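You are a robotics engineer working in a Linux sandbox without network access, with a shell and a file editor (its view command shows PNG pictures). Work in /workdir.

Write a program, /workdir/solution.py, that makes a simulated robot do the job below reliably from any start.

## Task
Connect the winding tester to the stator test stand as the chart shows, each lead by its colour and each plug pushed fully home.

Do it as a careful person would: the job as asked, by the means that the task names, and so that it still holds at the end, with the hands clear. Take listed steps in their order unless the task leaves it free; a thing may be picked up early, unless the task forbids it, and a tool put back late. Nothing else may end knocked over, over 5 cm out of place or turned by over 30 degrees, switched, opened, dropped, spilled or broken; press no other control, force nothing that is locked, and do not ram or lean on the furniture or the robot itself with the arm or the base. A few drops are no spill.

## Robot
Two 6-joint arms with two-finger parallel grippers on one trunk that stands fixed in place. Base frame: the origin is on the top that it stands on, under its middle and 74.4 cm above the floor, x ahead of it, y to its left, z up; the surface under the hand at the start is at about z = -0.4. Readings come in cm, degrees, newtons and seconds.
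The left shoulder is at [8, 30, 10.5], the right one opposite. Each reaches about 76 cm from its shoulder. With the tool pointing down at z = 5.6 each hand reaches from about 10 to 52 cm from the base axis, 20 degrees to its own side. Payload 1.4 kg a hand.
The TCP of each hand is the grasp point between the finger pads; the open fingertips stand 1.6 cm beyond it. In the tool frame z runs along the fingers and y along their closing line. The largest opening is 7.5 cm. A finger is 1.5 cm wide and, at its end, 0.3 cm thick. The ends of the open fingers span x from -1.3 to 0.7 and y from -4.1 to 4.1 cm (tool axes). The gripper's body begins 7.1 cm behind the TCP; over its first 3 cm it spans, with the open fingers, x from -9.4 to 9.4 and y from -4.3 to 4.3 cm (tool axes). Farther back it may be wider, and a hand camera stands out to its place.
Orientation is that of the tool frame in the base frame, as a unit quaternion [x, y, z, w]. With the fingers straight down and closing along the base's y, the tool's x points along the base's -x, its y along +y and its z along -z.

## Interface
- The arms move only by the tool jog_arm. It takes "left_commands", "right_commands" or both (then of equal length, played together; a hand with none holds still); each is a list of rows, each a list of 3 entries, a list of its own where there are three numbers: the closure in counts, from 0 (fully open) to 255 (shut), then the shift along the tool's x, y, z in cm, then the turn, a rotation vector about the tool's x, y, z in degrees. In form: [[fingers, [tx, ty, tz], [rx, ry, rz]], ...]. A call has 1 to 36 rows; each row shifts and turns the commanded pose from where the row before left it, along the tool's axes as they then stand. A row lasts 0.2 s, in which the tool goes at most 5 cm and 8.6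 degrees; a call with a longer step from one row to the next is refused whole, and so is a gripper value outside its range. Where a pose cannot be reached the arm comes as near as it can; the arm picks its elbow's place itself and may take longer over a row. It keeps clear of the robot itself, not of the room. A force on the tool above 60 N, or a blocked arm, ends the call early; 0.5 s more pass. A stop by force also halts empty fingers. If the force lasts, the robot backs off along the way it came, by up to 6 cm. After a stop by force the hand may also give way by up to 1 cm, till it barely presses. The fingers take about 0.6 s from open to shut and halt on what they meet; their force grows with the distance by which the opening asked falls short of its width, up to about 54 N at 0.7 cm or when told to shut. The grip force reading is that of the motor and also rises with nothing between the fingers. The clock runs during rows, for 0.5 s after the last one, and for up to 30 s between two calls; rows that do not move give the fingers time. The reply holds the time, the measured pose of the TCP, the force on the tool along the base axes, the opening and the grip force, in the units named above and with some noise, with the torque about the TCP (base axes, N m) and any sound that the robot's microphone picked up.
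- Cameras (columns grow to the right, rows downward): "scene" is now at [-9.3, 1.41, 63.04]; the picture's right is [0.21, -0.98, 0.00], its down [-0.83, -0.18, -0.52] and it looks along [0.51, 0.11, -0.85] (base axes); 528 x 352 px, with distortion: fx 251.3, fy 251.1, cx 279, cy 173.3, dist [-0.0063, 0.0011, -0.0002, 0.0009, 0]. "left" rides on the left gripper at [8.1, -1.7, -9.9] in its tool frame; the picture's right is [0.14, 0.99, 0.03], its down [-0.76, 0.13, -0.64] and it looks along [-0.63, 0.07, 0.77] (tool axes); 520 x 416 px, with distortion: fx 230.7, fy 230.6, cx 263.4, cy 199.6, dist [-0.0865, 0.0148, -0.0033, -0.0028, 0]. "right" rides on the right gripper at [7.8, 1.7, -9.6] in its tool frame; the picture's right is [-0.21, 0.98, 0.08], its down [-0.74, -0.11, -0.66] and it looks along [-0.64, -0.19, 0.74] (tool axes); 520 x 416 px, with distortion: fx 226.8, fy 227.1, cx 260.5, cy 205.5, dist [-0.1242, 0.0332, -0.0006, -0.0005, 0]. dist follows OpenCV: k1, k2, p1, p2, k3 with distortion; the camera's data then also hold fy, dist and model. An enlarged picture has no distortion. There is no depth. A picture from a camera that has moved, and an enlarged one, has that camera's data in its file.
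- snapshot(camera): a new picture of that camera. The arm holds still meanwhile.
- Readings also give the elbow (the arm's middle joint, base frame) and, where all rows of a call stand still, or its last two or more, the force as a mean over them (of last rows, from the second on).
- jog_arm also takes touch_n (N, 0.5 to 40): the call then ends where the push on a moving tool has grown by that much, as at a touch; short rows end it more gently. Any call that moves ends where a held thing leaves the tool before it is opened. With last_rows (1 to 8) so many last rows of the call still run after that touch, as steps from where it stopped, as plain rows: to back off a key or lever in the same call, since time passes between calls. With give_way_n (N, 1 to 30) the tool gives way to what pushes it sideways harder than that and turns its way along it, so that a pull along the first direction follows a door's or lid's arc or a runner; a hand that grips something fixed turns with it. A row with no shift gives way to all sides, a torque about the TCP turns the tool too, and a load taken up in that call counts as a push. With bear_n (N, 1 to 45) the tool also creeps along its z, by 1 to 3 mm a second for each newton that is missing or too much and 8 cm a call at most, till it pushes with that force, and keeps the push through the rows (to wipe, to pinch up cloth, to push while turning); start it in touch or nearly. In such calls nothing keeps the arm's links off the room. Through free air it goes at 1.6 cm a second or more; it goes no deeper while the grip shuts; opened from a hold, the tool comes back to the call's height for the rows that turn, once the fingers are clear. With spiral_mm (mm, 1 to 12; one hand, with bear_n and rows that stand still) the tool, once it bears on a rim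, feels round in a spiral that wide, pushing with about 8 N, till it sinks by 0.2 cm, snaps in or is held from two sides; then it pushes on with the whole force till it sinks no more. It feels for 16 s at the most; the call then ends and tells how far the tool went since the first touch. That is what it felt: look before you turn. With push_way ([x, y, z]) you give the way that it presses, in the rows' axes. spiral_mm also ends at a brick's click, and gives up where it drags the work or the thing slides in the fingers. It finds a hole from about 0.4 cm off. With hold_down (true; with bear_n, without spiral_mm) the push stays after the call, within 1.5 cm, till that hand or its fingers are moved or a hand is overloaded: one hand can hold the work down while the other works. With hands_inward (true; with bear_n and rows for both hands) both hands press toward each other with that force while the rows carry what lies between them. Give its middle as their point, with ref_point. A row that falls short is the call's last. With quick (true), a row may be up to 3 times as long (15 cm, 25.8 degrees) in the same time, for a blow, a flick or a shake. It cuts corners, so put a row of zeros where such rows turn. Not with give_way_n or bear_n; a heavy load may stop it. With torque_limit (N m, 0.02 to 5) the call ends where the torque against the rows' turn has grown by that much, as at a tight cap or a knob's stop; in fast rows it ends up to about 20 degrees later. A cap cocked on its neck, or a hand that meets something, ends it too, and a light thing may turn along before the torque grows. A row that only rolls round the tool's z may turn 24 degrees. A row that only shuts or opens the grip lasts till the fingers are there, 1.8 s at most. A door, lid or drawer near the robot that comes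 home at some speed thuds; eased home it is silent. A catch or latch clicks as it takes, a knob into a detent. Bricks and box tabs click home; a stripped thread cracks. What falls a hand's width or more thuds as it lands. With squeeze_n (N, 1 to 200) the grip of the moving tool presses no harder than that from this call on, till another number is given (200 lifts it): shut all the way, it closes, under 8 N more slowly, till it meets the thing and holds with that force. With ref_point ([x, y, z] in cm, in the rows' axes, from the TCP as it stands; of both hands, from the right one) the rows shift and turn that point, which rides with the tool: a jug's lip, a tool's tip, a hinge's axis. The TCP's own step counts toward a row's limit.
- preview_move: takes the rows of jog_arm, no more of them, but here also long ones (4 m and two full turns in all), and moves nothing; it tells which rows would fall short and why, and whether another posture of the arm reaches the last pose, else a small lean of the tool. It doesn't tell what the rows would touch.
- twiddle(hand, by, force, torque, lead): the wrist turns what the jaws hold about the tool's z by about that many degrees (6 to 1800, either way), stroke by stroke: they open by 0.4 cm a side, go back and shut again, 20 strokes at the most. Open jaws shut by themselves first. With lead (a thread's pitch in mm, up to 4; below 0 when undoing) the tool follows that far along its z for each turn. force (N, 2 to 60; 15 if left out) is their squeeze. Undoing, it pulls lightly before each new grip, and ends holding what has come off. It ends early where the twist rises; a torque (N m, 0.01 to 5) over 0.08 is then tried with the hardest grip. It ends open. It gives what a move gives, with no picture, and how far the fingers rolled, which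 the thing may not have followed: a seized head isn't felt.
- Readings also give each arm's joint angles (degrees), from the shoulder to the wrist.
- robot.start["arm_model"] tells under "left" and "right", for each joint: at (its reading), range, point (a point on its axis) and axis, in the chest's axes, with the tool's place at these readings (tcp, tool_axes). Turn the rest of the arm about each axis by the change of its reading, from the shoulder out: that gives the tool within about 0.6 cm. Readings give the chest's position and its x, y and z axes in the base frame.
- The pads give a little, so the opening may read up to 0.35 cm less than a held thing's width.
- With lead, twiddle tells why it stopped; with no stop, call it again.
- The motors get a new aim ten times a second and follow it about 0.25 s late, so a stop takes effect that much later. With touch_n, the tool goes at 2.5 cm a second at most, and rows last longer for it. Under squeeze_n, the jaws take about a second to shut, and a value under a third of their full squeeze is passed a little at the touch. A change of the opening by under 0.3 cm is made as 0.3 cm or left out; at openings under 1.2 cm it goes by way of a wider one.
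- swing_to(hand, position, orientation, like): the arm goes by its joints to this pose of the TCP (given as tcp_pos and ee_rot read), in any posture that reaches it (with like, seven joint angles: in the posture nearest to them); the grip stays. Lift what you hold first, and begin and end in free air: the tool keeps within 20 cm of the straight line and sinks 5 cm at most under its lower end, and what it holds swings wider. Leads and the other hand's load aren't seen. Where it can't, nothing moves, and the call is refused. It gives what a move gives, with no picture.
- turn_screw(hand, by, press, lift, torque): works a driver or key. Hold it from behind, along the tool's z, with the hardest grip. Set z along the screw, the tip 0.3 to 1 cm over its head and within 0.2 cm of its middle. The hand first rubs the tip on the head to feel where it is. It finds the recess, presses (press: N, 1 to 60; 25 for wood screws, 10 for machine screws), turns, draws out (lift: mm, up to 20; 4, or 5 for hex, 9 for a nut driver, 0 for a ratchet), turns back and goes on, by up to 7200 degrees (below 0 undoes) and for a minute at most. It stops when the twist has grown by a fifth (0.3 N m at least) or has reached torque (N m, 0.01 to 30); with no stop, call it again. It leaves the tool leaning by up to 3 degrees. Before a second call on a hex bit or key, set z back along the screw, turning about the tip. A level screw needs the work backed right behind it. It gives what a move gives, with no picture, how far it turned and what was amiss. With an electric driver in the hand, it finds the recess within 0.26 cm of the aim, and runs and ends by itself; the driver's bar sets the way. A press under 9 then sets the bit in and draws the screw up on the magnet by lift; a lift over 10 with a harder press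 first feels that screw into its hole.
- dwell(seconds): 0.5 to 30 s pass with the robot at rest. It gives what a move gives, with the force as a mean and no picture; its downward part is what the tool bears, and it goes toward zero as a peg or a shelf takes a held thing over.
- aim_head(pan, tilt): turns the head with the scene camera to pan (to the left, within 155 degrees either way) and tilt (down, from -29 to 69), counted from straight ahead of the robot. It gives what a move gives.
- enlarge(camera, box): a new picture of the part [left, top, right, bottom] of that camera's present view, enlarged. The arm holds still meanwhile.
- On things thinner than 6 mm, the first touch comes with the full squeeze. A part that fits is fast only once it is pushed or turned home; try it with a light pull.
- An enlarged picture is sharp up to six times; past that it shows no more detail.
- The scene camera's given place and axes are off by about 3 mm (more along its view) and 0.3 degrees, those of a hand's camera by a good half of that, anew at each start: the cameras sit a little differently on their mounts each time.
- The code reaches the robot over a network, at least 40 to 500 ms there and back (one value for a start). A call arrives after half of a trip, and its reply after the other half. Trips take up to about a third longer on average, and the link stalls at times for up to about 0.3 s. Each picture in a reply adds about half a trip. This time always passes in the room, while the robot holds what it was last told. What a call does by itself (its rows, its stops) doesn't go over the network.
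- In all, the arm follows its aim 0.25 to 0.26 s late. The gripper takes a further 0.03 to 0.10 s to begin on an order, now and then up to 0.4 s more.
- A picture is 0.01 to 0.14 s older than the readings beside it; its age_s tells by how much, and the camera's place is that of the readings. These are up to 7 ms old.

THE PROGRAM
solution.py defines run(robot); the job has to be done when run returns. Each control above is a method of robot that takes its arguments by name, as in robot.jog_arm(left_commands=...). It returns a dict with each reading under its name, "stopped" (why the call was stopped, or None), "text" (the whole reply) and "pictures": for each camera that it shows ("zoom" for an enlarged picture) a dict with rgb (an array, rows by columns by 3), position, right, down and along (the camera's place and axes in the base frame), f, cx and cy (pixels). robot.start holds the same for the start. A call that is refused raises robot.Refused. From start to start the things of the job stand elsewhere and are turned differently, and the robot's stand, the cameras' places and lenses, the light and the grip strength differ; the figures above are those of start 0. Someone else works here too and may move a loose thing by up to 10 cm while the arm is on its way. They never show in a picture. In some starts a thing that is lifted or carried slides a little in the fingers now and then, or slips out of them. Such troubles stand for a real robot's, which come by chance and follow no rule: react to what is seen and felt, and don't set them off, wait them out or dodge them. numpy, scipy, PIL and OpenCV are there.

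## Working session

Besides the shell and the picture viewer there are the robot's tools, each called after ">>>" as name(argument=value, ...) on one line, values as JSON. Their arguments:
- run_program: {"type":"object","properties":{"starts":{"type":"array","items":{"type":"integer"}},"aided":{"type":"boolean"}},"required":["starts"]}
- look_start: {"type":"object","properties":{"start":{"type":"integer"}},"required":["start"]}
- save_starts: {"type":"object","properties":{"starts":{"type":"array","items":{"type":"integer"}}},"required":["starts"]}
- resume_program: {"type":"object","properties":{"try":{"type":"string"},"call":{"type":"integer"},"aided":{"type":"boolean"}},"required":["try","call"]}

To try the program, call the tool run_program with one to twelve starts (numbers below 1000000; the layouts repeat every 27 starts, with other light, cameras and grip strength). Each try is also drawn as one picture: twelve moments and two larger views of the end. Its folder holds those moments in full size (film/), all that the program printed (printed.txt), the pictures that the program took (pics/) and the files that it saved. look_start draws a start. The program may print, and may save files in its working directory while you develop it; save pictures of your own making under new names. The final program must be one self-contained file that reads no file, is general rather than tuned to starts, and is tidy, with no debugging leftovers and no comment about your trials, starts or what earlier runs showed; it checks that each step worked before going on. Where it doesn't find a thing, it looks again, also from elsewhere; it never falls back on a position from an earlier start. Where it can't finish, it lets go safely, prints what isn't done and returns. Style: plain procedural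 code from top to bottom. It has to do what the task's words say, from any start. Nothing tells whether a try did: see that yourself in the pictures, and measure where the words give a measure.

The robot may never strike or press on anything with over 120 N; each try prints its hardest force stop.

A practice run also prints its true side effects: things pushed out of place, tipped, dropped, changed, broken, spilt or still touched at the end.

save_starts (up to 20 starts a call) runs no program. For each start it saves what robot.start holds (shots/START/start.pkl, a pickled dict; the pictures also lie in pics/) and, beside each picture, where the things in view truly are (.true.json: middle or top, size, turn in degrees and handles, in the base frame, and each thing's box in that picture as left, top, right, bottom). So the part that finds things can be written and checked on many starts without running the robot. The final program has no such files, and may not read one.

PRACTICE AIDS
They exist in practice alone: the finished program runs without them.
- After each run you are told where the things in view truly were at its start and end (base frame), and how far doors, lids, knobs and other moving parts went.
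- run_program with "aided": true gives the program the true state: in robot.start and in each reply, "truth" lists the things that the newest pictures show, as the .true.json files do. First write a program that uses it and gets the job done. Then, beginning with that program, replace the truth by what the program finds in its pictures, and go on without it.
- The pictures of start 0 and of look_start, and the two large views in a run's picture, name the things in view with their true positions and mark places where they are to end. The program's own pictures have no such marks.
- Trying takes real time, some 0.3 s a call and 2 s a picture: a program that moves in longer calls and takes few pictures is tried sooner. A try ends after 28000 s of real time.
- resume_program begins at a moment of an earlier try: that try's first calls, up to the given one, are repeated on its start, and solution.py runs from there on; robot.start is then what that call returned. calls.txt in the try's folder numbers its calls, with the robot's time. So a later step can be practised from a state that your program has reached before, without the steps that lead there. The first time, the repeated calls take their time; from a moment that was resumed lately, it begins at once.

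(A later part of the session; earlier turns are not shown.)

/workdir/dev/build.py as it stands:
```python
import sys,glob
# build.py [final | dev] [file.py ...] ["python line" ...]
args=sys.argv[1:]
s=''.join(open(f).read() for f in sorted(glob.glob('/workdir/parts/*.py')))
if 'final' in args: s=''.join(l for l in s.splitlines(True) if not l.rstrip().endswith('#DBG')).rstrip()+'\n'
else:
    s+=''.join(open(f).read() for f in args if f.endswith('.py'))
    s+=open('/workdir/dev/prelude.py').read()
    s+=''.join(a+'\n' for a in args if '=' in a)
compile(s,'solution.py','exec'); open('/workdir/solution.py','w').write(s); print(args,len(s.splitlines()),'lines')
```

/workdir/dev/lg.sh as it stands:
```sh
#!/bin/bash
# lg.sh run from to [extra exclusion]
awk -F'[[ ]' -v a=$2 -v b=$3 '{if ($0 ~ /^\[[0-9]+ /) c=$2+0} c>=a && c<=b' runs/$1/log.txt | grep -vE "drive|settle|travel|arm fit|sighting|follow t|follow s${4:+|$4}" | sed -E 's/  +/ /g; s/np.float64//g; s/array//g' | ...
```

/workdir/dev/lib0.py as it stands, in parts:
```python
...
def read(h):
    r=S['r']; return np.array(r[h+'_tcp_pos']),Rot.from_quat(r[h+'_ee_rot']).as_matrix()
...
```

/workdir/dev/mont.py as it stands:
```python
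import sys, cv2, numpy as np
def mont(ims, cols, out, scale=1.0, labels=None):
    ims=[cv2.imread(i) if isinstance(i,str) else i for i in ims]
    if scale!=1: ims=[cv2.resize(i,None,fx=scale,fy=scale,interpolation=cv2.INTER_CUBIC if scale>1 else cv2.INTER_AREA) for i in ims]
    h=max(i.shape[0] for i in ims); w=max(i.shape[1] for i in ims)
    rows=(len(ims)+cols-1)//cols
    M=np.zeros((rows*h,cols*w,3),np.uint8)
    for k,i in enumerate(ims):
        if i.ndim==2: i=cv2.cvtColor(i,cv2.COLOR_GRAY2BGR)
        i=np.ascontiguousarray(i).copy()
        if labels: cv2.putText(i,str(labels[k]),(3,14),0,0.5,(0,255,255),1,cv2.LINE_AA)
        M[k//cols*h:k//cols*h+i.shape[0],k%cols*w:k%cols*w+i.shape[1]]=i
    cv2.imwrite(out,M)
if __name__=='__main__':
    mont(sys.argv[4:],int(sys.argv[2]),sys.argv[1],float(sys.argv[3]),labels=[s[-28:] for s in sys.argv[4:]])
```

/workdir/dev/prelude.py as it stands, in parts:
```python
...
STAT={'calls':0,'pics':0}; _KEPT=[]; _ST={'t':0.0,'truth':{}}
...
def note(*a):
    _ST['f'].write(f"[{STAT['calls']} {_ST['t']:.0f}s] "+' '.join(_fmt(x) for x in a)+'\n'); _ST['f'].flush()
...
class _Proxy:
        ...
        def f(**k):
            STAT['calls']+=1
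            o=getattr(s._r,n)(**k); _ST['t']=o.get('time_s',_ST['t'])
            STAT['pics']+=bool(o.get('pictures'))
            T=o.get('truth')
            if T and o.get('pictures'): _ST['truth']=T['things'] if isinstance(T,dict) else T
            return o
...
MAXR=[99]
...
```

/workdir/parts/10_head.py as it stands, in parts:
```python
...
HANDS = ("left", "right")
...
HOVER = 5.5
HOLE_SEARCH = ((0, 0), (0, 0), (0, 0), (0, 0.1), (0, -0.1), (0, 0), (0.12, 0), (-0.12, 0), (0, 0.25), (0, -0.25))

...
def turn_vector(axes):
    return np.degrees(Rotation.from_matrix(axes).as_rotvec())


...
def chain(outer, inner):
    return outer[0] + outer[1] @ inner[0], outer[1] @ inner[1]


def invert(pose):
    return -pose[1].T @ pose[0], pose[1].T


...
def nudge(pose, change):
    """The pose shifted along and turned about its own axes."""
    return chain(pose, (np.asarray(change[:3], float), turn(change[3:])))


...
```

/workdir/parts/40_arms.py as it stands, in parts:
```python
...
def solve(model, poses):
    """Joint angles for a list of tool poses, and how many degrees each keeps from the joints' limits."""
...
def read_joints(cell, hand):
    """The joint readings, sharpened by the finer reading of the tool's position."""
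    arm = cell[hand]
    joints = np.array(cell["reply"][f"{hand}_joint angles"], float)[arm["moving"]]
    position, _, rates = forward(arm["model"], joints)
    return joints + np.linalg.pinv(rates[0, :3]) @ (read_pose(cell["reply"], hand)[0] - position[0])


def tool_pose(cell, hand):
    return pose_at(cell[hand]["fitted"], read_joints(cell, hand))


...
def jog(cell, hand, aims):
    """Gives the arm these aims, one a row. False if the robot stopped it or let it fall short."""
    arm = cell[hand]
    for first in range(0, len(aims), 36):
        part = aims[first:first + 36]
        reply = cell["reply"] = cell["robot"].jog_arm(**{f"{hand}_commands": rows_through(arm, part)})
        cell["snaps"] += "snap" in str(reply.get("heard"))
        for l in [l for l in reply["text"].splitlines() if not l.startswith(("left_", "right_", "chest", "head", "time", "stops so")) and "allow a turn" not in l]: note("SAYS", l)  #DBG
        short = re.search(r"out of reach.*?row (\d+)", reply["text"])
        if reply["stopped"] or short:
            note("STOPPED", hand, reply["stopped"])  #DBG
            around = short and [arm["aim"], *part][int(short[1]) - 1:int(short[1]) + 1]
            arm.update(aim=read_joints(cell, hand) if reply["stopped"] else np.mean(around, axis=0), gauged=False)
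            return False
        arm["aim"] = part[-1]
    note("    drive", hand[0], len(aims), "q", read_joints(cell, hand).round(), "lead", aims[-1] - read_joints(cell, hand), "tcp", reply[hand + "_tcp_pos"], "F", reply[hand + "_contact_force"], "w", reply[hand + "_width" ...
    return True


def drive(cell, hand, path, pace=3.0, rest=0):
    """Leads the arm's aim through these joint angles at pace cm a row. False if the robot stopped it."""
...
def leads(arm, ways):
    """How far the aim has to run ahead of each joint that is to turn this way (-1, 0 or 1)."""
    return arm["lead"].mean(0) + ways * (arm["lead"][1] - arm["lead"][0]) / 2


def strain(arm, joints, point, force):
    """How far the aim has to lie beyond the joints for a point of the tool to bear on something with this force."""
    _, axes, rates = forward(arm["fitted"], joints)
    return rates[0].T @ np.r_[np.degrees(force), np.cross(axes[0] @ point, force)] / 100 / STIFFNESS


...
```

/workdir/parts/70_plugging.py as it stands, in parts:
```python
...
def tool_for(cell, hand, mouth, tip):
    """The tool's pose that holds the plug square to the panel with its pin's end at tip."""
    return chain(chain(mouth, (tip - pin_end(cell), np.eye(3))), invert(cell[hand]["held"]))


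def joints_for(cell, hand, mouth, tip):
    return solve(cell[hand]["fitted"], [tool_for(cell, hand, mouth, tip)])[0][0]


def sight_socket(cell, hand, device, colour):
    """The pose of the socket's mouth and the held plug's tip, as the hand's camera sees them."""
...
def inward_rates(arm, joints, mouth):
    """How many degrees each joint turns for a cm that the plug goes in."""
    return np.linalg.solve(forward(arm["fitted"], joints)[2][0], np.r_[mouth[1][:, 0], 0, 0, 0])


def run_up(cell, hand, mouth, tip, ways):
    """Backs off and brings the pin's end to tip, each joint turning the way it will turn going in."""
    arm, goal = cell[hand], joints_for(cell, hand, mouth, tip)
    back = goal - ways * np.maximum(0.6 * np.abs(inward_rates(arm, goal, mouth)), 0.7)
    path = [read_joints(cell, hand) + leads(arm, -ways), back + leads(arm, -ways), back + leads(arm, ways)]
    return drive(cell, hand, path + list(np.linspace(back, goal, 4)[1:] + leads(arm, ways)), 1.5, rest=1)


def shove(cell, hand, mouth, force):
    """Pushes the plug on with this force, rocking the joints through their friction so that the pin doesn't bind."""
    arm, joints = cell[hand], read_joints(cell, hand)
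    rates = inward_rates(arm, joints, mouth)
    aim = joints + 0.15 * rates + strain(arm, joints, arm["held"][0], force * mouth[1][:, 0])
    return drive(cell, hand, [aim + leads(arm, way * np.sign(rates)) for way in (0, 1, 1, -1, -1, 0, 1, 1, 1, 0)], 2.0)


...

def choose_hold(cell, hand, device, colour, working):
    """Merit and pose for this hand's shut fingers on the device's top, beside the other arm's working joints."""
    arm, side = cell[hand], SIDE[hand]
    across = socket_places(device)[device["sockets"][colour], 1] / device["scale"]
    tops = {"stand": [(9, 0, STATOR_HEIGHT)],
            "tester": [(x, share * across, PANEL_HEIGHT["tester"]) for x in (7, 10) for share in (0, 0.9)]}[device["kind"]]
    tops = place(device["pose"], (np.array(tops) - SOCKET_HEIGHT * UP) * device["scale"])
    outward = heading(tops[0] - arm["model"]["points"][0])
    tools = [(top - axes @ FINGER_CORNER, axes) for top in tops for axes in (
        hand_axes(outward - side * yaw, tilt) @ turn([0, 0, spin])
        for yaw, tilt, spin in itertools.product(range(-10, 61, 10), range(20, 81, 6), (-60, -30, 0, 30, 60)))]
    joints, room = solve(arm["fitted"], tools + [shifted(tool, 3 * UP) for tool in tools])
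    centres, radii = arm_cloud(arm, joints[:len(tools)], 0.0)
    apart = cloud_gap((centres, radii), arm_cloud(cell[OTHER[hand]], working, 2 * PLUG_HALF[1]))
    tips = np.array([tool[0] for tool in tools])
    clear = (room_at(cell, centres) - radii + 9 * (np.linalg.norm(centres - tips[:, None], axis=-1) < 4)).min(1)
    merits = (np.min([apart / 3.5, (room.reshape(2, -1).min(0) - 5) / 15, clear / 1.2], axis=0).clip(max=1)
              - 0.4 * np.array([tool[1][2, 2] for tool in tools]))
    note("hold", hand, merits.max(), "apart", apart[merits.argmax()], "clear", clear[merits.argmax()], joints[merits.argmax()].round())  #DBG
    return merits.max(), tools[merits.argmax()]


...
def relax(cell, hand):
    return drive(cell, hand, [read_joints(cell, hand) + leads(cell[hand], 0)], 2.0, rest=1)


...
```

```bash
cd /workdir && for a in "020_start5 380 484" "020_start11 250 345" "020_start23 160 262"; do dev/lg.sh $a "sight|rel |gauge|panel |hold |hands|ROUND|seat|SETB|RELAY"; echo; done | cut -c1-100; ls runs/020_start11/map* runs/020_start23/map* runs/020_start6/map* runs/020_start5/map*| sed 's/runs.020_//' | tr '\n' ' '
```

```text
[385 562s] candidate blue [ 36.49 -13.45 0.14] -110.98 1.24 0.88
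[385 562s] ready? [-7.75 -7.75] 1.87
[385 562s] grip [((0.6720000715255736), 'right', ([[180., 42., 0., 0.]]))]
[386 571s] SAYS stops so far: 2, the hardest at 280 N
[388 573s] SAYS stops so far: 2, the hardest at 280 N
[389 575s] SAYS stops so far: 2, the hardest at 280 N
[390 576s] SAYS stops so far: 2, the hardest at 280 N
[392 578s] SAYS stops so far: 2, the hardest at 280 N
[393 580s] SAYS stops so far: 2, the hardest at 280 N
[394 582s] SAYS stops so far: 2, the hardest at 280 N
[396 583s] SAYS stops so far: 2, the hardest at 280 N
[397 586s] SAYS stops so far: 2, the hardest at 280 N
[397 586s] spot [ 20. 6. -15.] 8.87 3.11
[398 591s] SAYS stops so far: 2, the hardest at 280 N
[399 593s] SAYS stops so far: 2, the hardest at 280 N
[400 595s] SAYS stops so far: 2, the hardest at 280 N
[401 597s] SAYS stops so far: 2, the hardest at 280 N
[402 604s] SAYS stops so far: 2, the hardest at 280 N
[411 604s] candidate blue [19.97 6.22 0.14] -17.22 1.18 0.56
[411 604s] ready? [-1.45 -1.34] 4.30
[411 604s] grip [((1.7280000715255737), 'right', ([[ 0., 14., 0., 0.]]))]
[412 614s] SAYS stops so far: 2, the hardest at 280 N
[414 615s] SAYS stops so far: 2, the hardest at 280 N
[415 617s] SAYS stops so far: 2, the hardest at 280 N
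[416 619s] SAYS stops so far: 2, the hardest at 280 N
[418 621s] SAYS stops so far: 2, the hardest at 280 N
[419 622s] SAYS stops so far: 2, the hardest at 280 N
[420 624s] SAYS stops so far: 2, the hardest at 280 N
[422 626s] SAYS stops so far: 2, the hardest at 280 N
[423 628s] SAYS stops so far: 2, the hardest at 280 N
[423 628s] spot [20. 13.5 90. ] 2.78 2.67
[424 631s] SAYS stops so far: 2, the hardest at 280 N
[425 633s] SAYS stops so far: 2, the hardest at 280 N
[426 637s] SAYS stops so far: 2, the hardest at 280 N
[435 637s] candidate blue [20.48 5.19 0.14] -24.93 1.19 0.55
[435 637s] ready? [-1.11 -1.05] 3.37
[435 637s] grip [((1.7280000715255737), 'right', ([[ 0., 14., 0., 0.]]))]
[436 646s] SAYS stops so far: 2, the hardest at 280 N
[438 648s] SAYS stops so far: 2, the hardest at 280 N
[439 650s] SAYS stops so far: 2, the hardest at 280 N
[440 651s] SAYS stops so far: 2, the hardest at 280 N
[442 654s] SAYS stops so far: 2, the hardest at 280 N
[443 655s] SAYS stops so far: 2, the hardest at 280 N
[444 657s] SAYS stops so far: 2, the hardest at 280 N
[446 658s] SAYS stops so far: 2, the hardest at 280 N
[447 661s] SAYS stops so far: 2, the hardest at 280 N
[447 661s] spot [17.5 1. 90. ] 3.68 2.56
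[448 664s] SAYS stops so far: 2, the hardest at 280 N
[449 666s] SAYS stops so far: 2, the hardest at 280 N
[450 670s] SAYS stops so far: 2, the hardest at 280 N
[459 670s] candidate blue [20.39 4.26 0.14] -28.82 1.22 0.57
[459 670s] ready? [-0.99 -0.94] 3.02
[459 670s] grip [((1.7280000715255737), 'right', ([[ 0., 14., 0., 0.]]))]
[460 679s] SAYS stops so far: 2, the hardest at 280 N
[462 681s] SAYS stops so far: 2, the hardest at 280 N
[464 683s] SAYS stops so far: 2, the hardest at 280 N
[465 685s] SAYS stops so far: 2, the hardest at 280 N
[466 687s] SAYS stops so far: 2, the hardest at 280 N
[468 688s] SAYS stops so far: 2, the hardest at 280 N
[469 690s] SAYS stops so far: 2, the hardest at 280 N
[469 690s] spot [32.5 1. 15. ] 5.09 1.17
[470 694s] SAYS stops so far: 2, the hardest at 280 N
[471 697s] SAYS stops so far: 2, the hardest at 280 N
[472 698s] SAYS stops so far: 2, the hardest at 280 N
[473 701s] SAYS stops so far: 2, the hardest at 280 N
[474 704s] SAYS stops so far: 2, the hardest at 280 N
[483 704s] candidate red [28.02 -7.51 0.14] -89.15 1.27 0.86
[484 704s] candidate red [28.89 41.98 0.14] 124.02 1.22 0.73
[484 704s] ready? [-0.9 -0.9] 4.20
[484 704s] ready? [1. 1.] 1.02
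[484 704s] == PLUG red stand

[254 388s] candidate blue [34.41 -3.58 0.11] -135.28 1.22 0.85
[254 388s] ready? [-7.75 -7.75] 0.33
[254 388s] grip [((0.7200000715255737), 'right', ([[180. , 28. , 0. , 0.8]]))]
[266 414s] spot [ 37.5 3.5 -90. ] 9.11 2.05
[280 431s] candidate blue [37.75 2.4 0.11] -125.15 1.23 0.76
[280 431s] ready? [-7.75 -7.75] 3.51
[280 431s] grip [((0.3600000715255738), 'right', ([[180., 28., -12., 0.]]))]
[290 456s] spot [ 37.5 3.5 -90. ] 8.69 2.05
[304 473s] candidate blue [37.65 2.71 0.11] -123.50 1.21 0.82
[304 473s] ready? [-7.75 -7.75] 3.39
[304 473s] grip [((0.38496285624805193), 'right', ([[180., 28., 0., 0.]]))]
[312 494s] spot [ 37.5 3.5 -90. ] 8.62 2.05
[326 511s] candidate blue [37.65 3.05 0.11] -123.65 1.22 0.80
[326 511s] ready? [-7.75 -7.75] 3.33
[326 511s] grip [((0.423285838825914), 'right', ([[180., 28., 0., 0.]]))]
[336 536s] spot [ 37.5 3.5 -90. ] 8.63 2.05

[165 226s] candidate black [24.15 18.89 0.09] 101.82 1.13 0.84
[165 226s] ready? [-3.4 -7.75] 1.37
[165 226s] grip [((1.3680000715255738), 'left', ([[ 0., -28., 0., 0.]]))]
[177 250s] spot [15. -6. 30.] 8.50 3.70
[191 265s] candidate black [13.77 -3.93 0.09] 60.81 1.19 0.89
[191 265s] ready? [-7.75 -7.75] 5.21
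[191 265s] grip [((0.8400000715255738), 'left', ([[180., 28., 0., 0.]]))]
[202 288s] spot [ 17.5 -11. 15. ] 5.98 2.92
[216 306s] candidate black [16.37 -7.7 0.09] 47.36 1.21 0.84
[216 306s] ready? [-7.75 -7.75] 3.71
[216 306s] grip [((0.9105038762918146), 'left', ([[ 0. , -28. , 0. , 0.8]]))]
[227 329s] spot [ 17.5 -11. 15. ] 5.74 2.90
[241 343s] candidate black [15. -7.67 0.09] 55.24 1.18 0.90
[241 343s] ready? [-7.75 -7.75] 5.06
[241 343s] grip [((0.8400000715255738), 'left', ([[180., 28., 0., 0.]]))]
[253 368s] spot [ 17.5 -11. 30. ] 5.89 2.77

start11/map_0046.jpg start11/map_0102.jpg start11/map_0128.jpg start11/map_0191.jpg start11/map_0253.jpg start11/map_0279.jpg start11/map_0303.jpg start11/map_0325.jpg start11/map_0349.jpg start23/map_0046.jpg start23/map_0164.jpg start23/map_0190.jpg start23/map_0215.jpg start23/map_0240.jpg start23/map_0266.jpg start23/map_0293.jpg start23/map_0379.jpg start23/map_0406.jpg start5/map_0049.jpg start5/map_0160.jpg start5/map_0251.jpg start5/map_0278.jpg start5/map_0384.jpg start5/map_0410.jpg start5/map_0434.jpg start5/map_0458.jpg start5/map_0482.jpg start6/map_0046.jpg start6/map_0132.jpg start6/map_0158.jpg start6/map_0244.jpg start6/map_0318.jpg start6/map_0369.jpg start6/map_0407.jpg start6/map_0445.jpg start6/map_0488.jpg 
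```

```bash
cd /workdir && sed -i 's/drive|settle|travel/so far|drive|settle|travel/' dev/lg.sh && cat > dev/maps.py <<'EOF'
import sys,glob,cv2,numpy as np
sys.path.insert(0,'/workdir/dev')
from mont import mont
# maps.py cols scale run:call[,call|lo-hi] ...
ims=[];labs=[]
for a in sys.argv[3:]:
    r,cs=a.split(':')
    for d in sorted(glob.glob('/workdir/runs/'+r)):
        F=sorted(glob.glob(d+'/map_*.jpg')); N=np.array([int(f[-8:-4]) for f in F])
        for c in cs.split(','):
            I=[int(np.abs(N-int(c)).argmin())] if '-' not in c else np.nonzero((N>=int(c.split('-')[0]))&(N<=int(c.split('-')[1])))[0]
            for i in I: ims.append(cv2.imread(F[i])); labs.append(f"{d.split('start')[1]}:{N[i]}")
mont(ims,int(sys.argv[1]),'/workdir/view/m3.png',float(sys.argv[2]),labs)
EOF
python3 dev/maps.py 2 .6 020_start5:434 020_start11:279 020_start23:164,215 020_start6:318,369
```

```text
(no output)
```

View /workdir/view/m3.png

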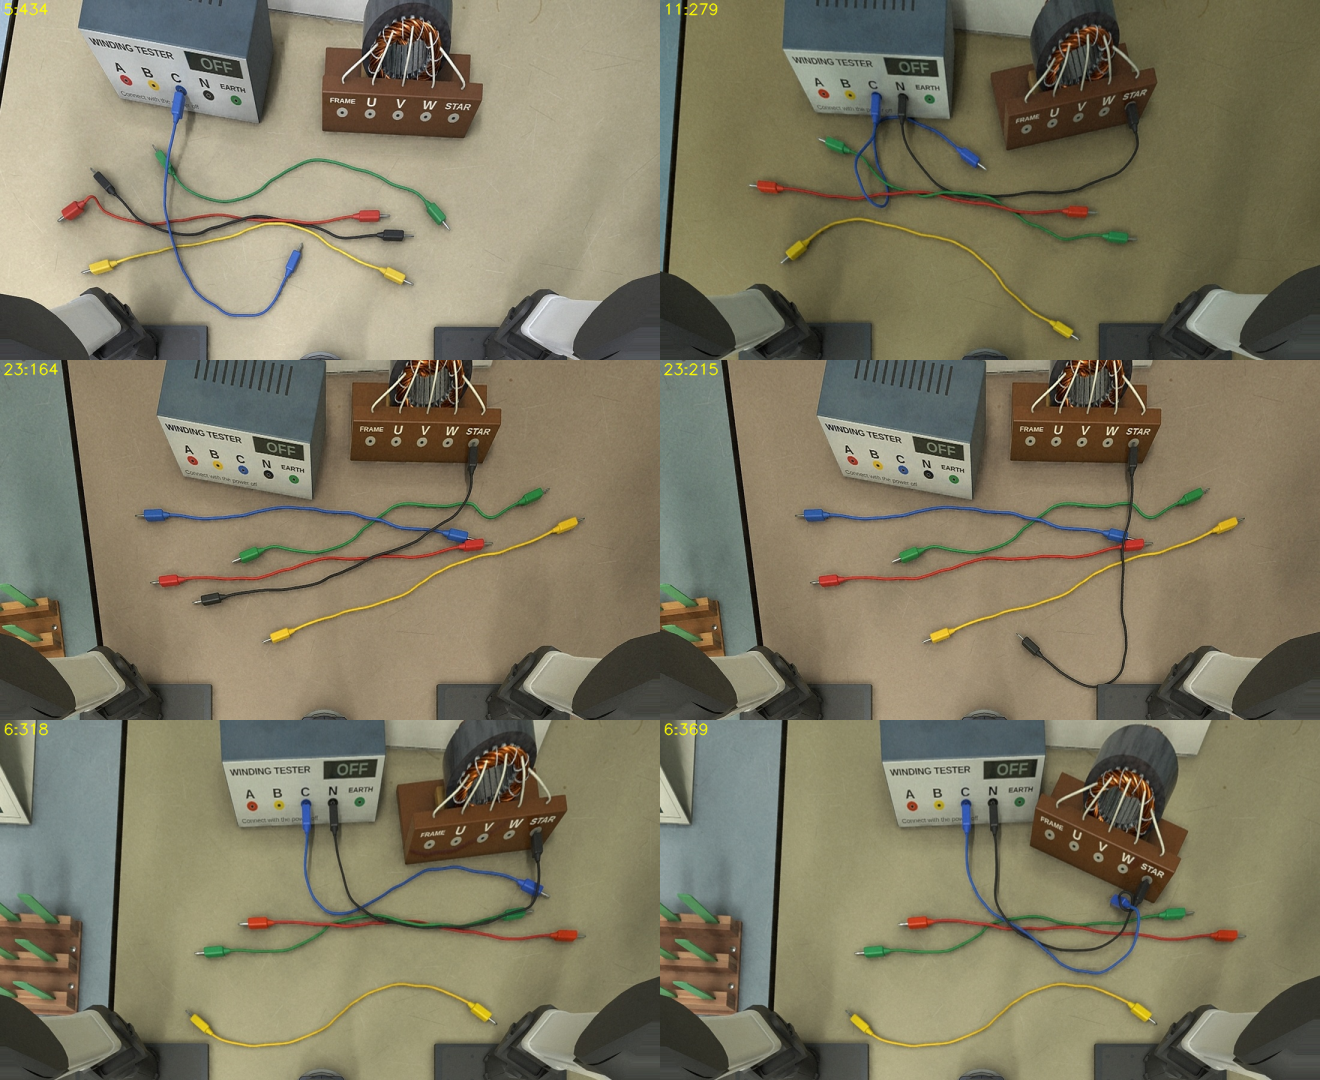

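```bash
cd /workdir && cp -r parts /tmp/parts_021 && python3 - <<'EOF'
p='parts/40_arms.py'; s=open(p).read()
s=s.replace('''        if reply["stopped"] or short:
            note("STOPPED", hand, reply["stopped"])  #DBG
            around = short and [arm["aim"], *part][int(short[1]) - 1:int(short[1]) + 1]
            arm.update(aim=read_joints(cell, hand) if reply["stopped"] else np.mean(around, axis=0), gauged=False)
            return False
''','''        if reply["stopped"]:
            note("STOPPED", hand, reply["stopped"])  #DBG
            for each in HANDS:
                cell[each].update(aim=read_joints(cell, each), gauged=False)
            return False
        if short:
            arm.update(aim=np.mean([arm["aim"], *part][int(short[1]) - 1:int(short[1]) + 1], axis=0), gauged=False)
            return False
''').replace('and "allow a turn" not in l]','and "allow a turn" not in l and "so far" not in l]')
open(p,'w').write(s)
p='parts/70_plugging.py'; s=open(p).read()
a=s.index('def shove'); b=s.index('def choose_hold')
s=s[:a]+'''def shove(cell, hand, mouth, tip, force, down):
    """Pushes the plug on with this force and wiggles it, so that the pin doesn't bind.

    Bearing down on it as well keeps the device from sliding on the bench."""
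    arm, tip = cell[hand], tip + [0.15, 0, 0]
    pivot = chain(mouth, (tip - [max(tip[0] / 2, 0.2), 0, 0], np.eye(3)))
    tool = chain(invert(pivot), tool_for(cell, hand, mouth, tip))
    path, _ = solve(arm["fitted"], [chain(nudge(pivot, [0, 0, 0, 0, pitch, yaw]), tool) for pitch, yaw in WIGGLE])
    load = strain(arm, path[0], invert(tool)[0], mouth[1] @ [force, 0, -down])
    return drive(cell, hand, path + load + leads(arm, np.sign(inward_rates(arm, path[0], mouth))), 0.6, rest=1)


def find_hole(cell, hand, device, colour, mouth):
    """Feeds the pin into the socket, drawing back after each miss. A pin that is in doesn't slip when borne down."""
    arm = cell[hand]
    ways = np.sign(inward_rates(arm, joints_for(cell, hand, mouth, np.zeros(3)), mouth))
    trim, across = np.zeros(3), np.array([0, 1, 1])
    for aside, up in HOLE_SEARCH:
        wanted = np.array([-0.85, aside, up + 0.1])
        for _ in range(4):
            if not run_up(cell, hand, mouth, wanted + trim, ways):
                return False
            mouth, tip = sight_socket(cell, hand, device, colour)
            if not mouth:
                return False
            note("line", tip - wanted)  #DBG
            trim -= (0.9 if np.linalg.norm(tip - wanted) > 0.35 else 0.55) * (tip - wanted)
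            if np.linalg.norm((tip - wanted) * across) < 0.14:
                break
        drive(cell, hand, [joints_for(cell, hand, mouth, wanted + trim + [1.3, 0, 0]) + leads(arm, ways)], 0.25, rest=1)
        for force, down in ((2.5, 0.0), (3.5, 4.0), (0, 0)):
            mouth, tip = sight_socket(cell, hand, device, colour)
            if not mouth:
                return False
            note("FED", colour, device["kind"], "wanted", wanted, "tip", tip, "next", force, down)  #DBG
            astray = np.linalg.norm((tip - wanted) * across)
            if astray > 0.35:
                break
            if tip[0] > 0.25 or not force and astray < 0.2 and tip[0] > -0.15:
                return True
            if force and not shove(cell, hand, mouth, tip, force, down):
                return False
        trim -= 0.3 * np.clip(tip - wanted, -0.3, 0.3) * across
    return False


'''+s[b:]
open(p,'w').write(s)
p='parts/10_head.py'; s=open(p).read()
s=s.replace('HOLE_SEARCH =','WIGGLE = ((0, 0), (2.5, 0), (-2.5, 0), (0, 0), (0, 1.5), (0, -1.5), (0, 0))\nHOLE_SEARCH =')
open(p,'w').write(s)
EOF
cat > dev/x4.py <<'EOF'
import pickle
XR=[]
def xpull(cell,hand,mouth,tip,force,down):
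    arm, tip = cell[hand], tip - [0.15, 0, 0]
    pivot = chain(mouth, (tip - [max(tip[0] / 2, 0.2), 0, 0], np.eye(3)))
    tool = chain(invert(pivot), tool_for(cell, hand, mouth, tip))
    path, _ = solve(arm["fitted"], [chain(nudge(pivot, [0, 0, 0, 0, pitch, yaw]), tool) for pitch, yaw in WIGGLE])
    load = strain(arm, path[0], invert(tool)[0], mouth[1] @ [force, 0, -down])
    return drive(cell, hand, path + load + leads(arm, -np.sign(inward_rates(arm, path[0], mouth))), 0.6, rest=1)
def xseries(cell,hand,device,colour,forces,ratio):
    relax(cell,hand); snaps=cell['snaps']; mouth,tip=sight_socket(cell,hand,device,colour); first=mouth; x0=tip[0]; last=None
    for force in (0,)+forces:
        if force: (shove if force>0 else xpull)(cell,hand,mouth,tip,force,ratio*abs(force)); mouth,tip=sight_socket(cell,hand,device,colour)
        mv=(mouth[0]-first[0])@first[1][:,0]; ang=turn_vector(mouth[1].T@chain(tool_pose(cell,hand),cell[hand]['held'])[1])
        XR.append(dict(hand=hand,kind=device['kind'],variant=str(ratio),force=force,aim=cell[hand]['aim'],q=read_joints(cell,hand),W=np.r_[cell['reply'][hand+'_contact_force'],cell['reply'][hand+'_ft_torque']],mouth=mouth,tip=tip,mv=mv,ang=ang,snap=cell['snaps']>snaps,heard=cell['reply'].get('heard'),call=STAT['calls']))
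        if cell['snaps']>snaps or (last is not None and abs(mv-last)>.3) or (force<0 and tip[0]<x0-.6): break
        if force: last=mv
    relax(cell,hand); pickle.dump(XR,open('R.pkl','wb')); return tip[0]<x0-.6
def press_home(cell,hand,device,colour):
    for i,ratio in enumerate((.8,0,.4,.8)):
        xseries(cell,hand,device,colour,tuple(range(4,25,2)),ratio)
        if i==3 or not xseries(cell,hand,device,colour,tuple(range(-4,-19,-2)),.3): break
        mouth,tip=sight_socket(cell,hand,device,colour)
        if tip[0]<.25 and not find_hole(cell,hand,device,colour,mouth): break
    xseries(cell,hand,device,colour,tuple(range(8,25,2)),.81)
    XR.append(None)
    if XR.count(None)==2: MAXR[0]=0
    return True
EOF
python3 dev/build.py dev/x4.py 'MAXR[0]=7' 'FIRST[:]=["red","blue","yellow","green","black"]' 'ONLY[:]=["stand"]'
```

```text
['dev/x4.py', 'MAXR[0]=7', 'FIRST[:]=["red","blue","yellow","green","black"]', 'ONLY[:]=["stand"]'] 1503 lines
```

>>> run_program(starts=[0,2,6,23])

```text
start 0: the program ran to its end; ended at 850 s after 514 calls; force stops 0; side effects: none; picture: runs/022_start0/film.png
truly, at the start (base frame, cm): red test lead middle [29.7, -1.5, -0.1]; red plug middle [34.5, 23.6, 0.3], turned -155.0 degrees; red plug middle [26.2, -25.6, 0.3], turned -178.0 degrees; yellow test lead middle [20.8, 9.6, -0.1]; yellow plug middle [22.6, 35.0, 0.3], turned -155.0 degrees; yellow plug middle [21.7, -16.2, 0.3], turned -84.0 degrees; blue test lead middle [39.2, 8.8, -0.1]; blue plug middle [42.8, 34.1, 0.3], turned -35.0 degrees; blue plug middle [36.9, -16.9, 0.3], turned -52.0 degrees; black test lead middle [24.5, 2.0, -0.1]; black plug middle [28.8, 26.2, 0.3], turned -85.0 degrees; black plug middle [13.9, -19.6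, 0.3], turned -178.0 degrees; green test lead middle [34.1, -6.0, 0.0]; green plug middle [42.7, 18.6, 0.3], turned -144.0 degrees; green plug middle [28.9, -30.7, 0.3], turned -22.0 degrees; stator test stand middle [46.5, -19.6, 6.7], turned -96.0 degrees
truly, at the end (base frame, cm): red test lead middle [25.7, 12.9, 0.7]; red plug middle [47.7, 21.8, 3.5], turned 7.0 degrees; red plug middle [9.0, -6.4, 0.3], turned 135.0 degrees; yellow test lead middle [20.7, 9.6, -0.1]; yellow plug middle [22.6, 35.0, 0.3], turned -154.0 degrees; yellow plug middle [21.6, -16.2, 0.3], turned -81.0 degrees; blue test lead middle [30.9, -5.3, 0.6]; blue plug middle [39.4, 17.8, 0.3], turned 12.0 degrees; blue plug middle [38.4, -23.0, 3.5], turned -147.0 degrees; black test lead middle [24.6, 2.5, -0.1]; black plug middle [27.4, 27.4, 0.3], turned 162.0 degrees; black plug middle [13.8, -19.7, 0.3], turned -179.0 degrees; green test lead middle [32.4, -5.6, 0.0]; green plug middle [41.6, 18.2, 0.4], turned -125.0 degrees; green plug middle [28.9, -30.8, 0.3], turned -35.0 degrees; stator test stand middle [46.4, -19.6, 6.7], turned -96.0 degrees

start 2: the program ran to its end; ended at 675 s after 328 calls; force stops 0; side effects: none; picture: runs/022_start2/film.png
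truly, at the start (base frame, cm): red test lead middle [31.4, 12.7, 0.3]; red plug middle [29.0, 37.0, 0.6], turned -92.0 degrees; red plug middle [27.9, -11.6, 0.5], turned -19.0 degrees; yellow test lead middle [23.1, -2.8, 0.1]; yellow plug middle [20.5, 22.5, 0.5], turned -49.0 degrees; yellow plug middle [19.8, -28.6, 0.5], turned 129.0 degrees; blue test lead middle [40.1, -7.3, 0.1]; blue plug middle [45.5, 17.1, 0.5], turned -72.0 degrees; blue plug middle [35.1, -32.7, 0.5], turned 64.0 degrees; black test lead middle [24.8, 13.8, 0.2]; black plug middle [37.0, 36.8, 0.5], turned -158.0 degrees; black plug middle [12.6, -9.2, 0.5], turned -15.0 degrees; green test lead middle [38.3, -1.0, 0.2]; green plug middle [39.0, 23.4, 0.5], turned -36.0 degrees; green plug middle [27.2, -20.2, 0.5], turned 65.0 degrees; stator test stand middle [47.5, -15.2, 6.7], turned -97.0 degrees
truly, at the end (base frame, cm): red test lead middle [36.2, 9.4, 1.4]; red plug middle [50.4, 23.9, 3.5], turned 41.0 degrees; red plug middle [41.1, -10.0, 3.6], turned -120.0 degrees; yellow test lead middle [23.2, -2.8, 0.2]; yellow plug middle [20.5, 22.5, 0.5], turned -177.0 degrees; yellow plug middle [19.8, -28.6, 0.5], turned 100.0 degrees; blue test lead middle [40.1, -7.3, 0.1]; blue plug middle [45.5, 17.1, 0.5], turned -72.0 degrees; blue plug middle [35.1, -32.7, 0.5], turned 66.0 degrees; black test lead middle [28.5, 11.6, 0.2]; black plug middle [37.4, 34.1, 0.5], turned 173.0 degrees; black plug middle [12.8, -8.5, 0.5], turned -14.0 degrees; green test lead middle [38.2, -1.0, 0.2]; green plug middle [38.7, 23.6, 0.5], turned 113.0 degrees; green plug middle [27.2, -20.2, 0.5], turned -12.0 degrees; winding tester middle [55.6, 14.1, 5.1], turned -104.0 degrees

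start 6: the program ran to its end; ended at 921 s after 586 calls; force stops 1, the hardest at 120 N; side effects: none; picture: runs/022_start6/film.png
truly, at the start (base frame, cm): red test lead middle [29.5, -15.1, -0.4]; red plug middle [30.2, 11.0, -0.2], turned -136.0 degrees; red plug middle [28.2, -41.2, -0.2], turned 4.0 degrees; yellow test lead middle [15.1, -3.3, -0.6]; yellow plug middle [13.7, 20.4, -0.2], turned -57.0 degrees; yellow plug middle [15.2, -26.9, -0.2], turned -55.0 degrees; blue test lead middle [37.9, -7.1, -0.6]; blue plug middle [39.7, 19.0, -0.2], turned -160.0 degrees; blue plug middle [36.3, -33.1, -0.2], turned -9.0 degrees; black test lead middle [25.9, -7.1, -0.6]; black plug middle [20.4, 16.4, -0.2], turned 177.0 degrees; black plug middle [25.5, -29.0, -0.2], turned 17.0 degrees; green test lead middle [27.2, -6.6, -0.2]; green plug middle [25.4, 17.8, -0.2], turned -93.0 degrees; green plug middle [30.9, -29.9, -0.2], turned -150.0 degrees; stator test stand middle [47.0, -24.9, 6.2], turned -87.0 degrees
truly, at the end (base frame, cm): red test lead middle [31.3, -4.9, 0.6]; red plug middle [43.5, 11.9, 3.0], turned -21.0 degrees; red plug middle [39.2, -20.6, 2.7], turned -150.0 degrees; yellow test lead middle [15.1, -3.3, -0.6]; yellow plug middle [13.7, 20.4, -0.2], turned -57.0 degrees; yellow plug middle [15.2, -26.9, -0.2], turned -55.0 degrees; blue test lead middle [38.4, -6.8, -0.6]; blue plug middle [39.0, 19.2, -0.2], turned 80.0 degrees; blue plug middle [36.3, -32.9, -0.2], turned 71.0 degrees; black test lead middle [25.9, -7.0, -0.6]; black plug middle [20.4, 16.4, -0.2], turned -121.0 degrees; black plug middle [25.5, -29.0, -0.2], turned 22.0 degrees; green test lead middle [28.9, -6.9, -0.5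]; green plug middle [25.5, 18.1, -0.2], turned 3.0 degrees; green plug middle [31.5, -32.0, -0.2], turned -156.0 degrees; winding tester middle [50.8, 3.0, 4.6], turned -93.0 degrees

start 23: the program ran to its end; ended at 226 s after 144 calls; force stops 0; side effects: red test lead b is still touched; picture: runs/022_start23/film.png
truly, at the start (base frame, cm): red test lead middle [30.5, 0.5, -0.6]; red plug middle [27.6, 26.3, -0.3], turned 176.0 degrees; red plug middle [33.5, -25.3, -0.3], turned 154.0 degrees; yellow test lead middle [27.6, -16.5, -0.6]; yellow plug middle [18.3, 7.7, -0.3], turned 166.0 degrees; yellow plug middle [36.9, -40.8, -0.3], turned -135.0 degrees; blue test lead middle [38.5, 3.0, -0.5]; blue plug middle [38.6, 28.9, -0.3], turned 172.0 degrees; blue plug middle [35.0, -22.7, -0.3], turned -42.0 degrees; black test lead middle [25.3, -2.9, -0.6]; black plug middle [23.4, 22.2, -0.3], turned -153.0 degrees; black plug middle [26.2, -27.2, -0.3], turned -151.0 degrees; green test lead middle [37.2, -11.3, -0.5]; green plug middle [31.8, 12.9, -0.3], turned 10.0 degrees; green plug middle [41.7, -35.1, -0.3], turned -128.0 degrees; stator test stand middle [53.2, -15.6, 5.9], turned -95.0 degrees
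truly, at the end (base frame, cm): red test lead middle [26.4, 6.7, -0.3]; red plug middle [35.6, -10.2, 0.0], turned -46.0 degrees; yellow test lead middle [27.6, -16.5, -0.6]; yellow plug middle [18.3, 7.8, -0.3], turned -167.0 degrees; yellow plug middle [36.9, -40.8, -0.3], turned 177.0 degrees; blue test lead middle [37.8, 3.2, -0.5]; blue plug middle [34.8, -22.4, -0.3], turned -2.0 degrees; black test lead middle [24.3, -2.7, -0.5]; black plug middle [23.5, 22.8, -0.3], turned -165.0 degrees; black plug middle [26.2, -27.5, -0.3], turned -164.0 degrees; green test lead middle [37.0, -11.4, -0.5]; green plug middle [31.7, 13.0, -0.3], turned -11.0 degrees; green plug middle [41.7, -35.2, -0.3], turned -123.0 degrees; stator test stand middle [53.2, -15.6, 5.9], turned -95.0 degrees; winding tester middle [49.5, 11.8, 4.3], turned -101.0 degrees; connection chart middle [69.4, -8.4, 12.4], turned -88.0 degrees
l["snaps"] > snaps or press_home(cell, hand, device, colour)
                                                         ~~~~~~~~~~^^^^^^^^^^^^^^^^^^^^^^^^^^^^
  File "solution.py", line 1457, in press_home
    if i==3 or not xseries(cell,hand,device,colour,tuple(range(-4,-19,-2)),.3): break
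                   ~~~~~~~^^^^^^^^^^^^^^^^^^^^^^^^^^^^^^^^^^^^^^^^^^^^^^^^^^^^
  File "solution.py", line 1449, in xseries
    mv=(mouth[0]-first[0])@first[1][:,0]; ang=turn_vector(mouth[1].T@chain(tool_pose(cell,hand),cell[hand]['held'])[1])
        ~~~~~^^^
TypeError: 'NoneType' object is not subscriptable
```

```bash
cd /workdir && cat > dev/g1.py <<'EOF'
import pickle,sys,numpy as np
np.set_printoptions(precision=2,suppress=True,linewidth=200)
for s in sys.argv[2:]:
    R=pickle.load(open(f'runs/{sys.argv[1]}_start{s}/R.pkl','rb'))
    print('## start',s,end='')
    for r in R:
        if r is None: continue
        if r['force']==0: print(f"\n{r['hand'][0]} {r['kind'][0]} r={r['variant']} c{r['call']} x{r['tip'][0]:.2f}:",end=' ')
        else: print(f"{r['force']}:{r['tip'][0]:.2f}/{r['mv']:.2f}{' '+str(r['heard']) if r['heard'] else ''}",end=' ')
    print()
EOF
python3 dev/g1.py 022 0 2 6 23; python3 dev/sum.py 022 | sed 's/<[0-9]*:SAYS heard: pop>//g'; grep -h -A1 "SAYS stop" runs/022_start6/log.txt | cut -c1-400
```

```text
## start 0
l t r=0.8 c139 x0.61: 4:0.96/0.00 6:1.05/0.02 8:1.42/0.04 snap 
l t r=0.3 c148 x1.42: -4:1.40/-0.17 -6:1.24/-0.34 -8:-4.41/-0.13 pop 
l t r=0 c168 x0.91: 4:1.05/0.07 6:1.49/0.12 snap 
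l t r=0.3 c175 x1.49: -4:1.47/-0.16 -6:1.17/-0.28 -8:-4.41/-0.13 pop 
l t r=0.4 c197 x0.91: 4:1.01/0.05 6:1.44/0.06 snap 
l t r=0.3 c204 x1.44: -4:1.42/-0.16 -6:1.26/-0.35 -8:-4.77/-0.12 pop 
l t r=0.8 c226 x0.89: 4:0.99/0.03 6:1.09/0.04 8:1.48/0.03 snap 
l t r=0.81 c235 x1.47: 8:1.48/0.09 10:1.49/0.11 12:1.48/0.12 14:1.48/0.14 16:1.49/0.12 18:1.49/0.14 20:1.47/0.17 22:1.47/0.14 24:1.47/0.11 
r s r=0.8 c344 x0.40: 4:0.83/0.06 6:1.21/0.05 8:1.27/0.09 10:1.69/0.08 snap 
r s r=0.3 c355 x1.70: -4:1.68/-0.26 -6:1.63/-0.37 -8:1.42/-0.39 -10:-4.42/-0.13 pop 
r s r=0 c375 x0.58: 4:1.11/0.09 6:1.26/0.12 8:1.46/0.18 10:1.68/0.22 snap 
r s r=0.3 c386 x1.68: -4:1.68/-0.27 -6:1.65/-0.37 -8:1.42/-0.45 -10:-4.60/-0.12 pop 
r s r=0.4 c448 x0.55: 4:0.85/0.06 6:1.10/0.08 8:1.27/0.11 10:1.61/0.14 snap 
r s r=0.3 c459 x1.61: -4:1.62/-0.21 -6:1.59/-0.34 -8:1.40/-0.37 -10:-4.04/-0.18 pop 
r s r=0.8 c483 x0.57: 4:1.09/0.01 6:1.26/0.05 8:1.58/0.04 snap 
r s r=0.81 c492 x1.58: 8:1.70/0.09 10:1.71/0.10 12:1.71/0.12 14:1.71/0.16 16:1.71/0.18 18:1.71/0.15 20:1.70/0.14 22:1.70/0.15 24:1.71/0.16 
## start 2
l s r=0.8 c80 x0.22: 4:0.23/0.17 6:0.25/0.23 8:0.29/0.24 10:0.33/0.29 12:0.84/0.28 14:0.89/0.33 16:0.91/0.38 18:0.93/0.43 20:0.95/0.43 22:0.98/0.47 24:1.00/0.51 
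l s r=0.3 c105 x1.01: -4:0.98/-0.31 -6:0.96/-0.44 -8:0.94/-0.55 -10:-6.16/-0.00 
l s r=0 c131 x0.19: 4:0.26/0.16 6:0.34/0.26 8:0.85/0.25 10:0.89/0.37 12:0.93/0.42 14:0.97/0.47 16:1.00/0.56 18:1.04/0.62 20:1.08/0.68 22:1.47/1.08 snap 
l s r=0.3 c154 x1.46: -4:1.45/-0.35 -6:1.44/-0.49 -8:1.42/-0.58 -10:1.40/-0.66 -12:1.38/-0.76 -14:1.36/-0.85 -16:1.32/-0.93 -18:1.26/-1.01 
l s r=0.81 c173 x1.27: 8:1.28/0.26 10:1.29/0.35 12:1.30/0.38 14:1.32/0.38 16:1.35/0.43 18:1.37/0.44 20:1.46/0.47 22:1.47/0.51 24:1.46/0.54 
l t r=0.8 c235 x0.16: 4:0.18/0.03 6:0.21/0.04 8:0.24/0.05 10:0.27/0.06 12:0.78/0.01 14:0.84/0.05 16:0.87/0.06 18:0.90/0.07 20:0.93/0.09 22:0.96/0.10 24:1.00/0.11 
l t r=0.3 c260 x1.00: -4:0.97/-0.12 -6:0.95/-0.30 -8:0.93/-0.36 -10:0.31/-0.36 
l t r=0 c272 x0.30: 4:0.37/0.10 6:0.78/0.14 8:0.82/0.18 10:0.86/0.23 12:0.90/0.27 14:0.93/0.30 16:0.96/0.36 18:1.08/0.65 20:1.23/1.29 
l t r=0.3 c293 x1.22: -4:1.21/-0.20 -6:1.20/-0.34 -8:1.17/-0.38 -10:1.15/-0.52 -12:1.13/-0.72 -14:1.09/-1.07 
l t r=0.81 c308 x1.09: 8:1.10/0.05 10:1.12/0.05 12:1.14/0.06 14:1.15/0.08 16:1.17/0.09 18:1.19/0.10 20:1.24/0.13 22:1.42/0.12 snap 
## start 6
r s r=0.8 c79 x0.39: 4:0.42/0.03 6:0.46/0.06 8:0.97/0.06 10:1.05/0.09 12:1.08/0.10 14:1.09/0.13 16:1.13/0.30 18:1.17/0.69 
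r s r=0.3 c98 x1.17: -4:1.16/-0.24 -6:1.13/-0.32 -8:0.63/-0.36 -10:-5.65/-0.26 
r s r=0.81 c170 x0.44: 8:0.53/0.09 10:0.55/0.11 12:0.56/0.11 14:0.58/0.13 16:0.61/0.13 18:0.65/0.62 
l t r=0.8 c246 x0.34: 4:0.37/0.03 6:0.39/0.05 8:0.41/0.10 10:0.91/0.09 12:0.94/0.12 14:0.97/0.14 16:0.99/0.18 18:1.02/0.20 20:1.08/0.21 22:1.11/0.24 24:1.12/0.26 
l t r=0.3 c271 x1.13: -4:1.14/-0.29 -6:1.13/-0.46 -8:1.10/-0.49 -10:1.08/-0.54 -12:-5.40/-0.36 
l t r=0 c357 x0.36: 4:0.46/0.11 6:0.47/0.18 8:0.53/0.20 10:0.68/0.26 12:0.90/0.28 14:1.05/0.37 16:1.10/0.37 18:1.14/0.64 20:1.16/1.08 
l t r=0.3 c378 x1.18: -4:1.19/-0.23 -6:1.17/-0.43 -8:1.16/-0.46 -10:1.14/-0.53 -12:1.11/-0.57 -14:1.07/-0.63 -16:-5.42/-0.05 
l t r=0.4 c492 x0.28: 4:0.33/0.08 6:0.38/0.09 8:0.38/0.14 10:0.43/0.19 12:0.44/0.22 14:0.45/0.27 16:0.48/0.27 18:0.57/0.31 20:0.73/0.33 22:0.92/0.37 24:1.10/0.54 
l t r=0.3 c517 x1.10: -4:1.09/-0.19 -6:1.07/-0.33 -8:1.05/-0.38 -10:-5.10/-0.15 
l t r=0.8 c539 x0.35: 4:0.37/0.07 6:0.39/0.10 8:0.42/0.11 10:0.46/0.12 12:0.95/0.13 14:1.01/0.18 16:1.05/0.19 18:1.09/0.21 20:1.12/0.20 22:1.15/0.25 24:1.18/0.26 
l t r=0.81 c564 x1.18: 8:1.19/0.11 10:1.19/0.15 12:1.19/0.16 14:1.21/0.18 16:1.22/0.19 18:1.23/0.21 20:1.26/0.23 22:1.28/0.27 24:1.42/0.28 
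## start 23
l s r=0.8 c105 x0.25: 4:0.26/0.21 6:0.29/0.24 8:0.32/0.29 10:0.87/0.30 12:0.91/0.34 14:0.93/0.38 16:0.96/0.40 18:0.99/0.45 20:1.02/0.49 22:1.38/0.49 snap 
## 0 | 48 rredll | 79 rredll 
 109 Pred>t    True l15f8 SETB(l15f8) SETB(l15f8) | 294 rblurr 
 320 Pblu>s    True l25f14 END 514 849s
## 2 
 48 Pred>s True l8f6 
 205 Pred>t True l3f3 END 328 674s
## 6 
 48 Pred>s True l22f15 | 196 rredll 
 222 Pred>t <391:SAYS stopped in row 8 (left > <391:STOP> True l60f32 END 586 921s
## 23 | 48 rredll 
 75 Pred>s  <144:NO PANEL {'cal> TypeError: 'NoneType' object is not subscriptable END 144 226s
[391 596s] SAYS stopped in row 8 (left hand): the force on the tool passed its limit at 120 N (the readings are from after the stop); the commanded pose is now the measured one
[391 596s] STOPPED left stopped in row 8 (left hand): the force on the tool passed its limit at 120 N (the readings are from after the stop); the commanded pose is now the measured one
```

```bash
cd /workdir && awk -F'[[ ]' '$2>=387 && $2<=394' runs/022_start6/log.txt | cut -c1-190; for s in 0 2 6 23; do echo "## $s"; awk '/== PLUG/{on=1} on&&/FED|held|pitch/{print} /FED/{n=$0} /PLUGGED/{on=0}' runs/022_start$s/log.txt | sed -E 's/ [0-9]+s\]//; s/FED [a-z]+ //; s/wanted \[-0.85//; s/ +/ /g' | awk -F'[[ ]' -v s=$s '{c=$2+0} (s==0&&(c<139||(c>320&&c<344)))||(s==2&&(c<80||(c>205&&c<235)))||(s==6&&(c<79||(c>222&&c<246)))||(s==23&&c<105)'; done
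```

```text
[387 589s]     drive l 16 q [ 31.   9. 121.  16. 105.  24.] lead [ 1.84  0.99  3.98 16.51 -5.    0.21] tcp [40.75, 11.78, 3.69] F [11.7, -0.2, 1.1] w 1.26
[389 593s]     drive l 15 q [ 32.   9. 121.  16. 105.  24.] lead [ 1.92  1.2   4.58 19.19 -6.22  0.39] tcp [40.65, 11.81, 3.63] F [12.2, -0.4, 3.2] w 1.26
[391 596s] SAYS stopped in row 8 (left hand): the force on the tool passed its limit at 120 N (the readings are from after the stop); the commanded pose is now the measured one
[391 596s] STOPPED left stopped in row 8 (left hand): the force on the tool passed its limit at 120 N (the readings are from after the stop); the commanded pose is now the measured one
[393 598s]     drive l 2 q [ 32.  10. 120.  30. 101.  24.] lead [-0.    0.11 -0.06  0.14 -0.3   0.  ] tcp [35.17, 13.19, 1.44] F [0.0, -0.9, 0.2] w 1.26
## 0
[123 held red [-0.09 0.13 -0.02] 0.80
[123 pitch 0.30 11.71 13.39
[135 tester 0. 0.1 ] tip [-0.09 -0.01 0.02] next 2.50 0.00
[137 tester 0. 0.1 ] tip [ 0.61 -0.03 0.07] next 3.50 4.00
[332 held blue [-0. -0.07 -0.03] 0.76
[332 pitch 0.90 4.46 6.67
[342 stand 0. 0.1 ] tip [0.4 0.01 0.01] next 2.50 0.00
## 2
[62 held red [-0.15 -0.01 -0.05] 0.85
[62 pitch 1.40 12.33 15.80
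[74 stand 0. 0.1 ] tip [ 0.12 -0.02 0.08] next 2.50 0.00
[76 stand 0. 0.1 ] tip [ 0.21 -0.02 0.05] next 3.50 4.00
[78 stand 0. 0.1 ] tip [ 0.22 -0.02 0.05] next 0 0
[219 held red [-0.16 -0.02 -0.05] 0.67
[219 pitch -0.10 17.78 22.90
[229 tester 0. 0.1 ] tip [ 0.06 -0.04 0.05] next 2.50 0.00
[231 tester 0. 0.1 ] tip [ 0.14 -0.05 0.05] next 3.50 4.00
[233 tester 0. 0.1 ] tip [ 0.16 -0.05 0.05] next 0 0
## 6
[61 held red [-1.02 -0.03 0.27] 0.80
[61 pitch 1.30 11.03 15.54
[69 stand 0. 0.1 ] tip [-0.16 -0.2 -0.31] next 2.50 0.00
[75 stand 0. 0.1 ] tip [0.23 0.01 0.04] next 2.50 0.00
[77 stand 0. 0.1 ] tip [0.39 0.01 0.04] next 3.50 4.00
[236 held red [0.04 0.07 0. ] 0.70
[236 pitch 0.90 8.55 8.52
[242 tester 0. 0.1 ] tip [ 0.2 -0.02 0.05] next 2.50 0.00
[244 tester 0. 0.1 ] tip [ 0.34 -0.02 0.04] next 3.50 4.00
## 23
[89 held red [-0.03 -0.01 -0. ] 0.85
[89 pitch 1.40 10.58 13.80
[99 stand 0. 0.1 ] tip [ 0.12 -0.02 0.05] next 2.50 0.00
[101 stand 0. 0.1 ] tip [ 0.24 -0. 0.04] next 3.50 4.00
[103 stand 0. 0.1 ] tip [ 0.24 -0.01 0.04] next 0 0
 mv=(mouth[0]-first[0])@first[1][:,0]; ang=turn_vector(mouth[1].T@chain(tool_pose(cell,hand),cell[hand]['held'])[1])
```

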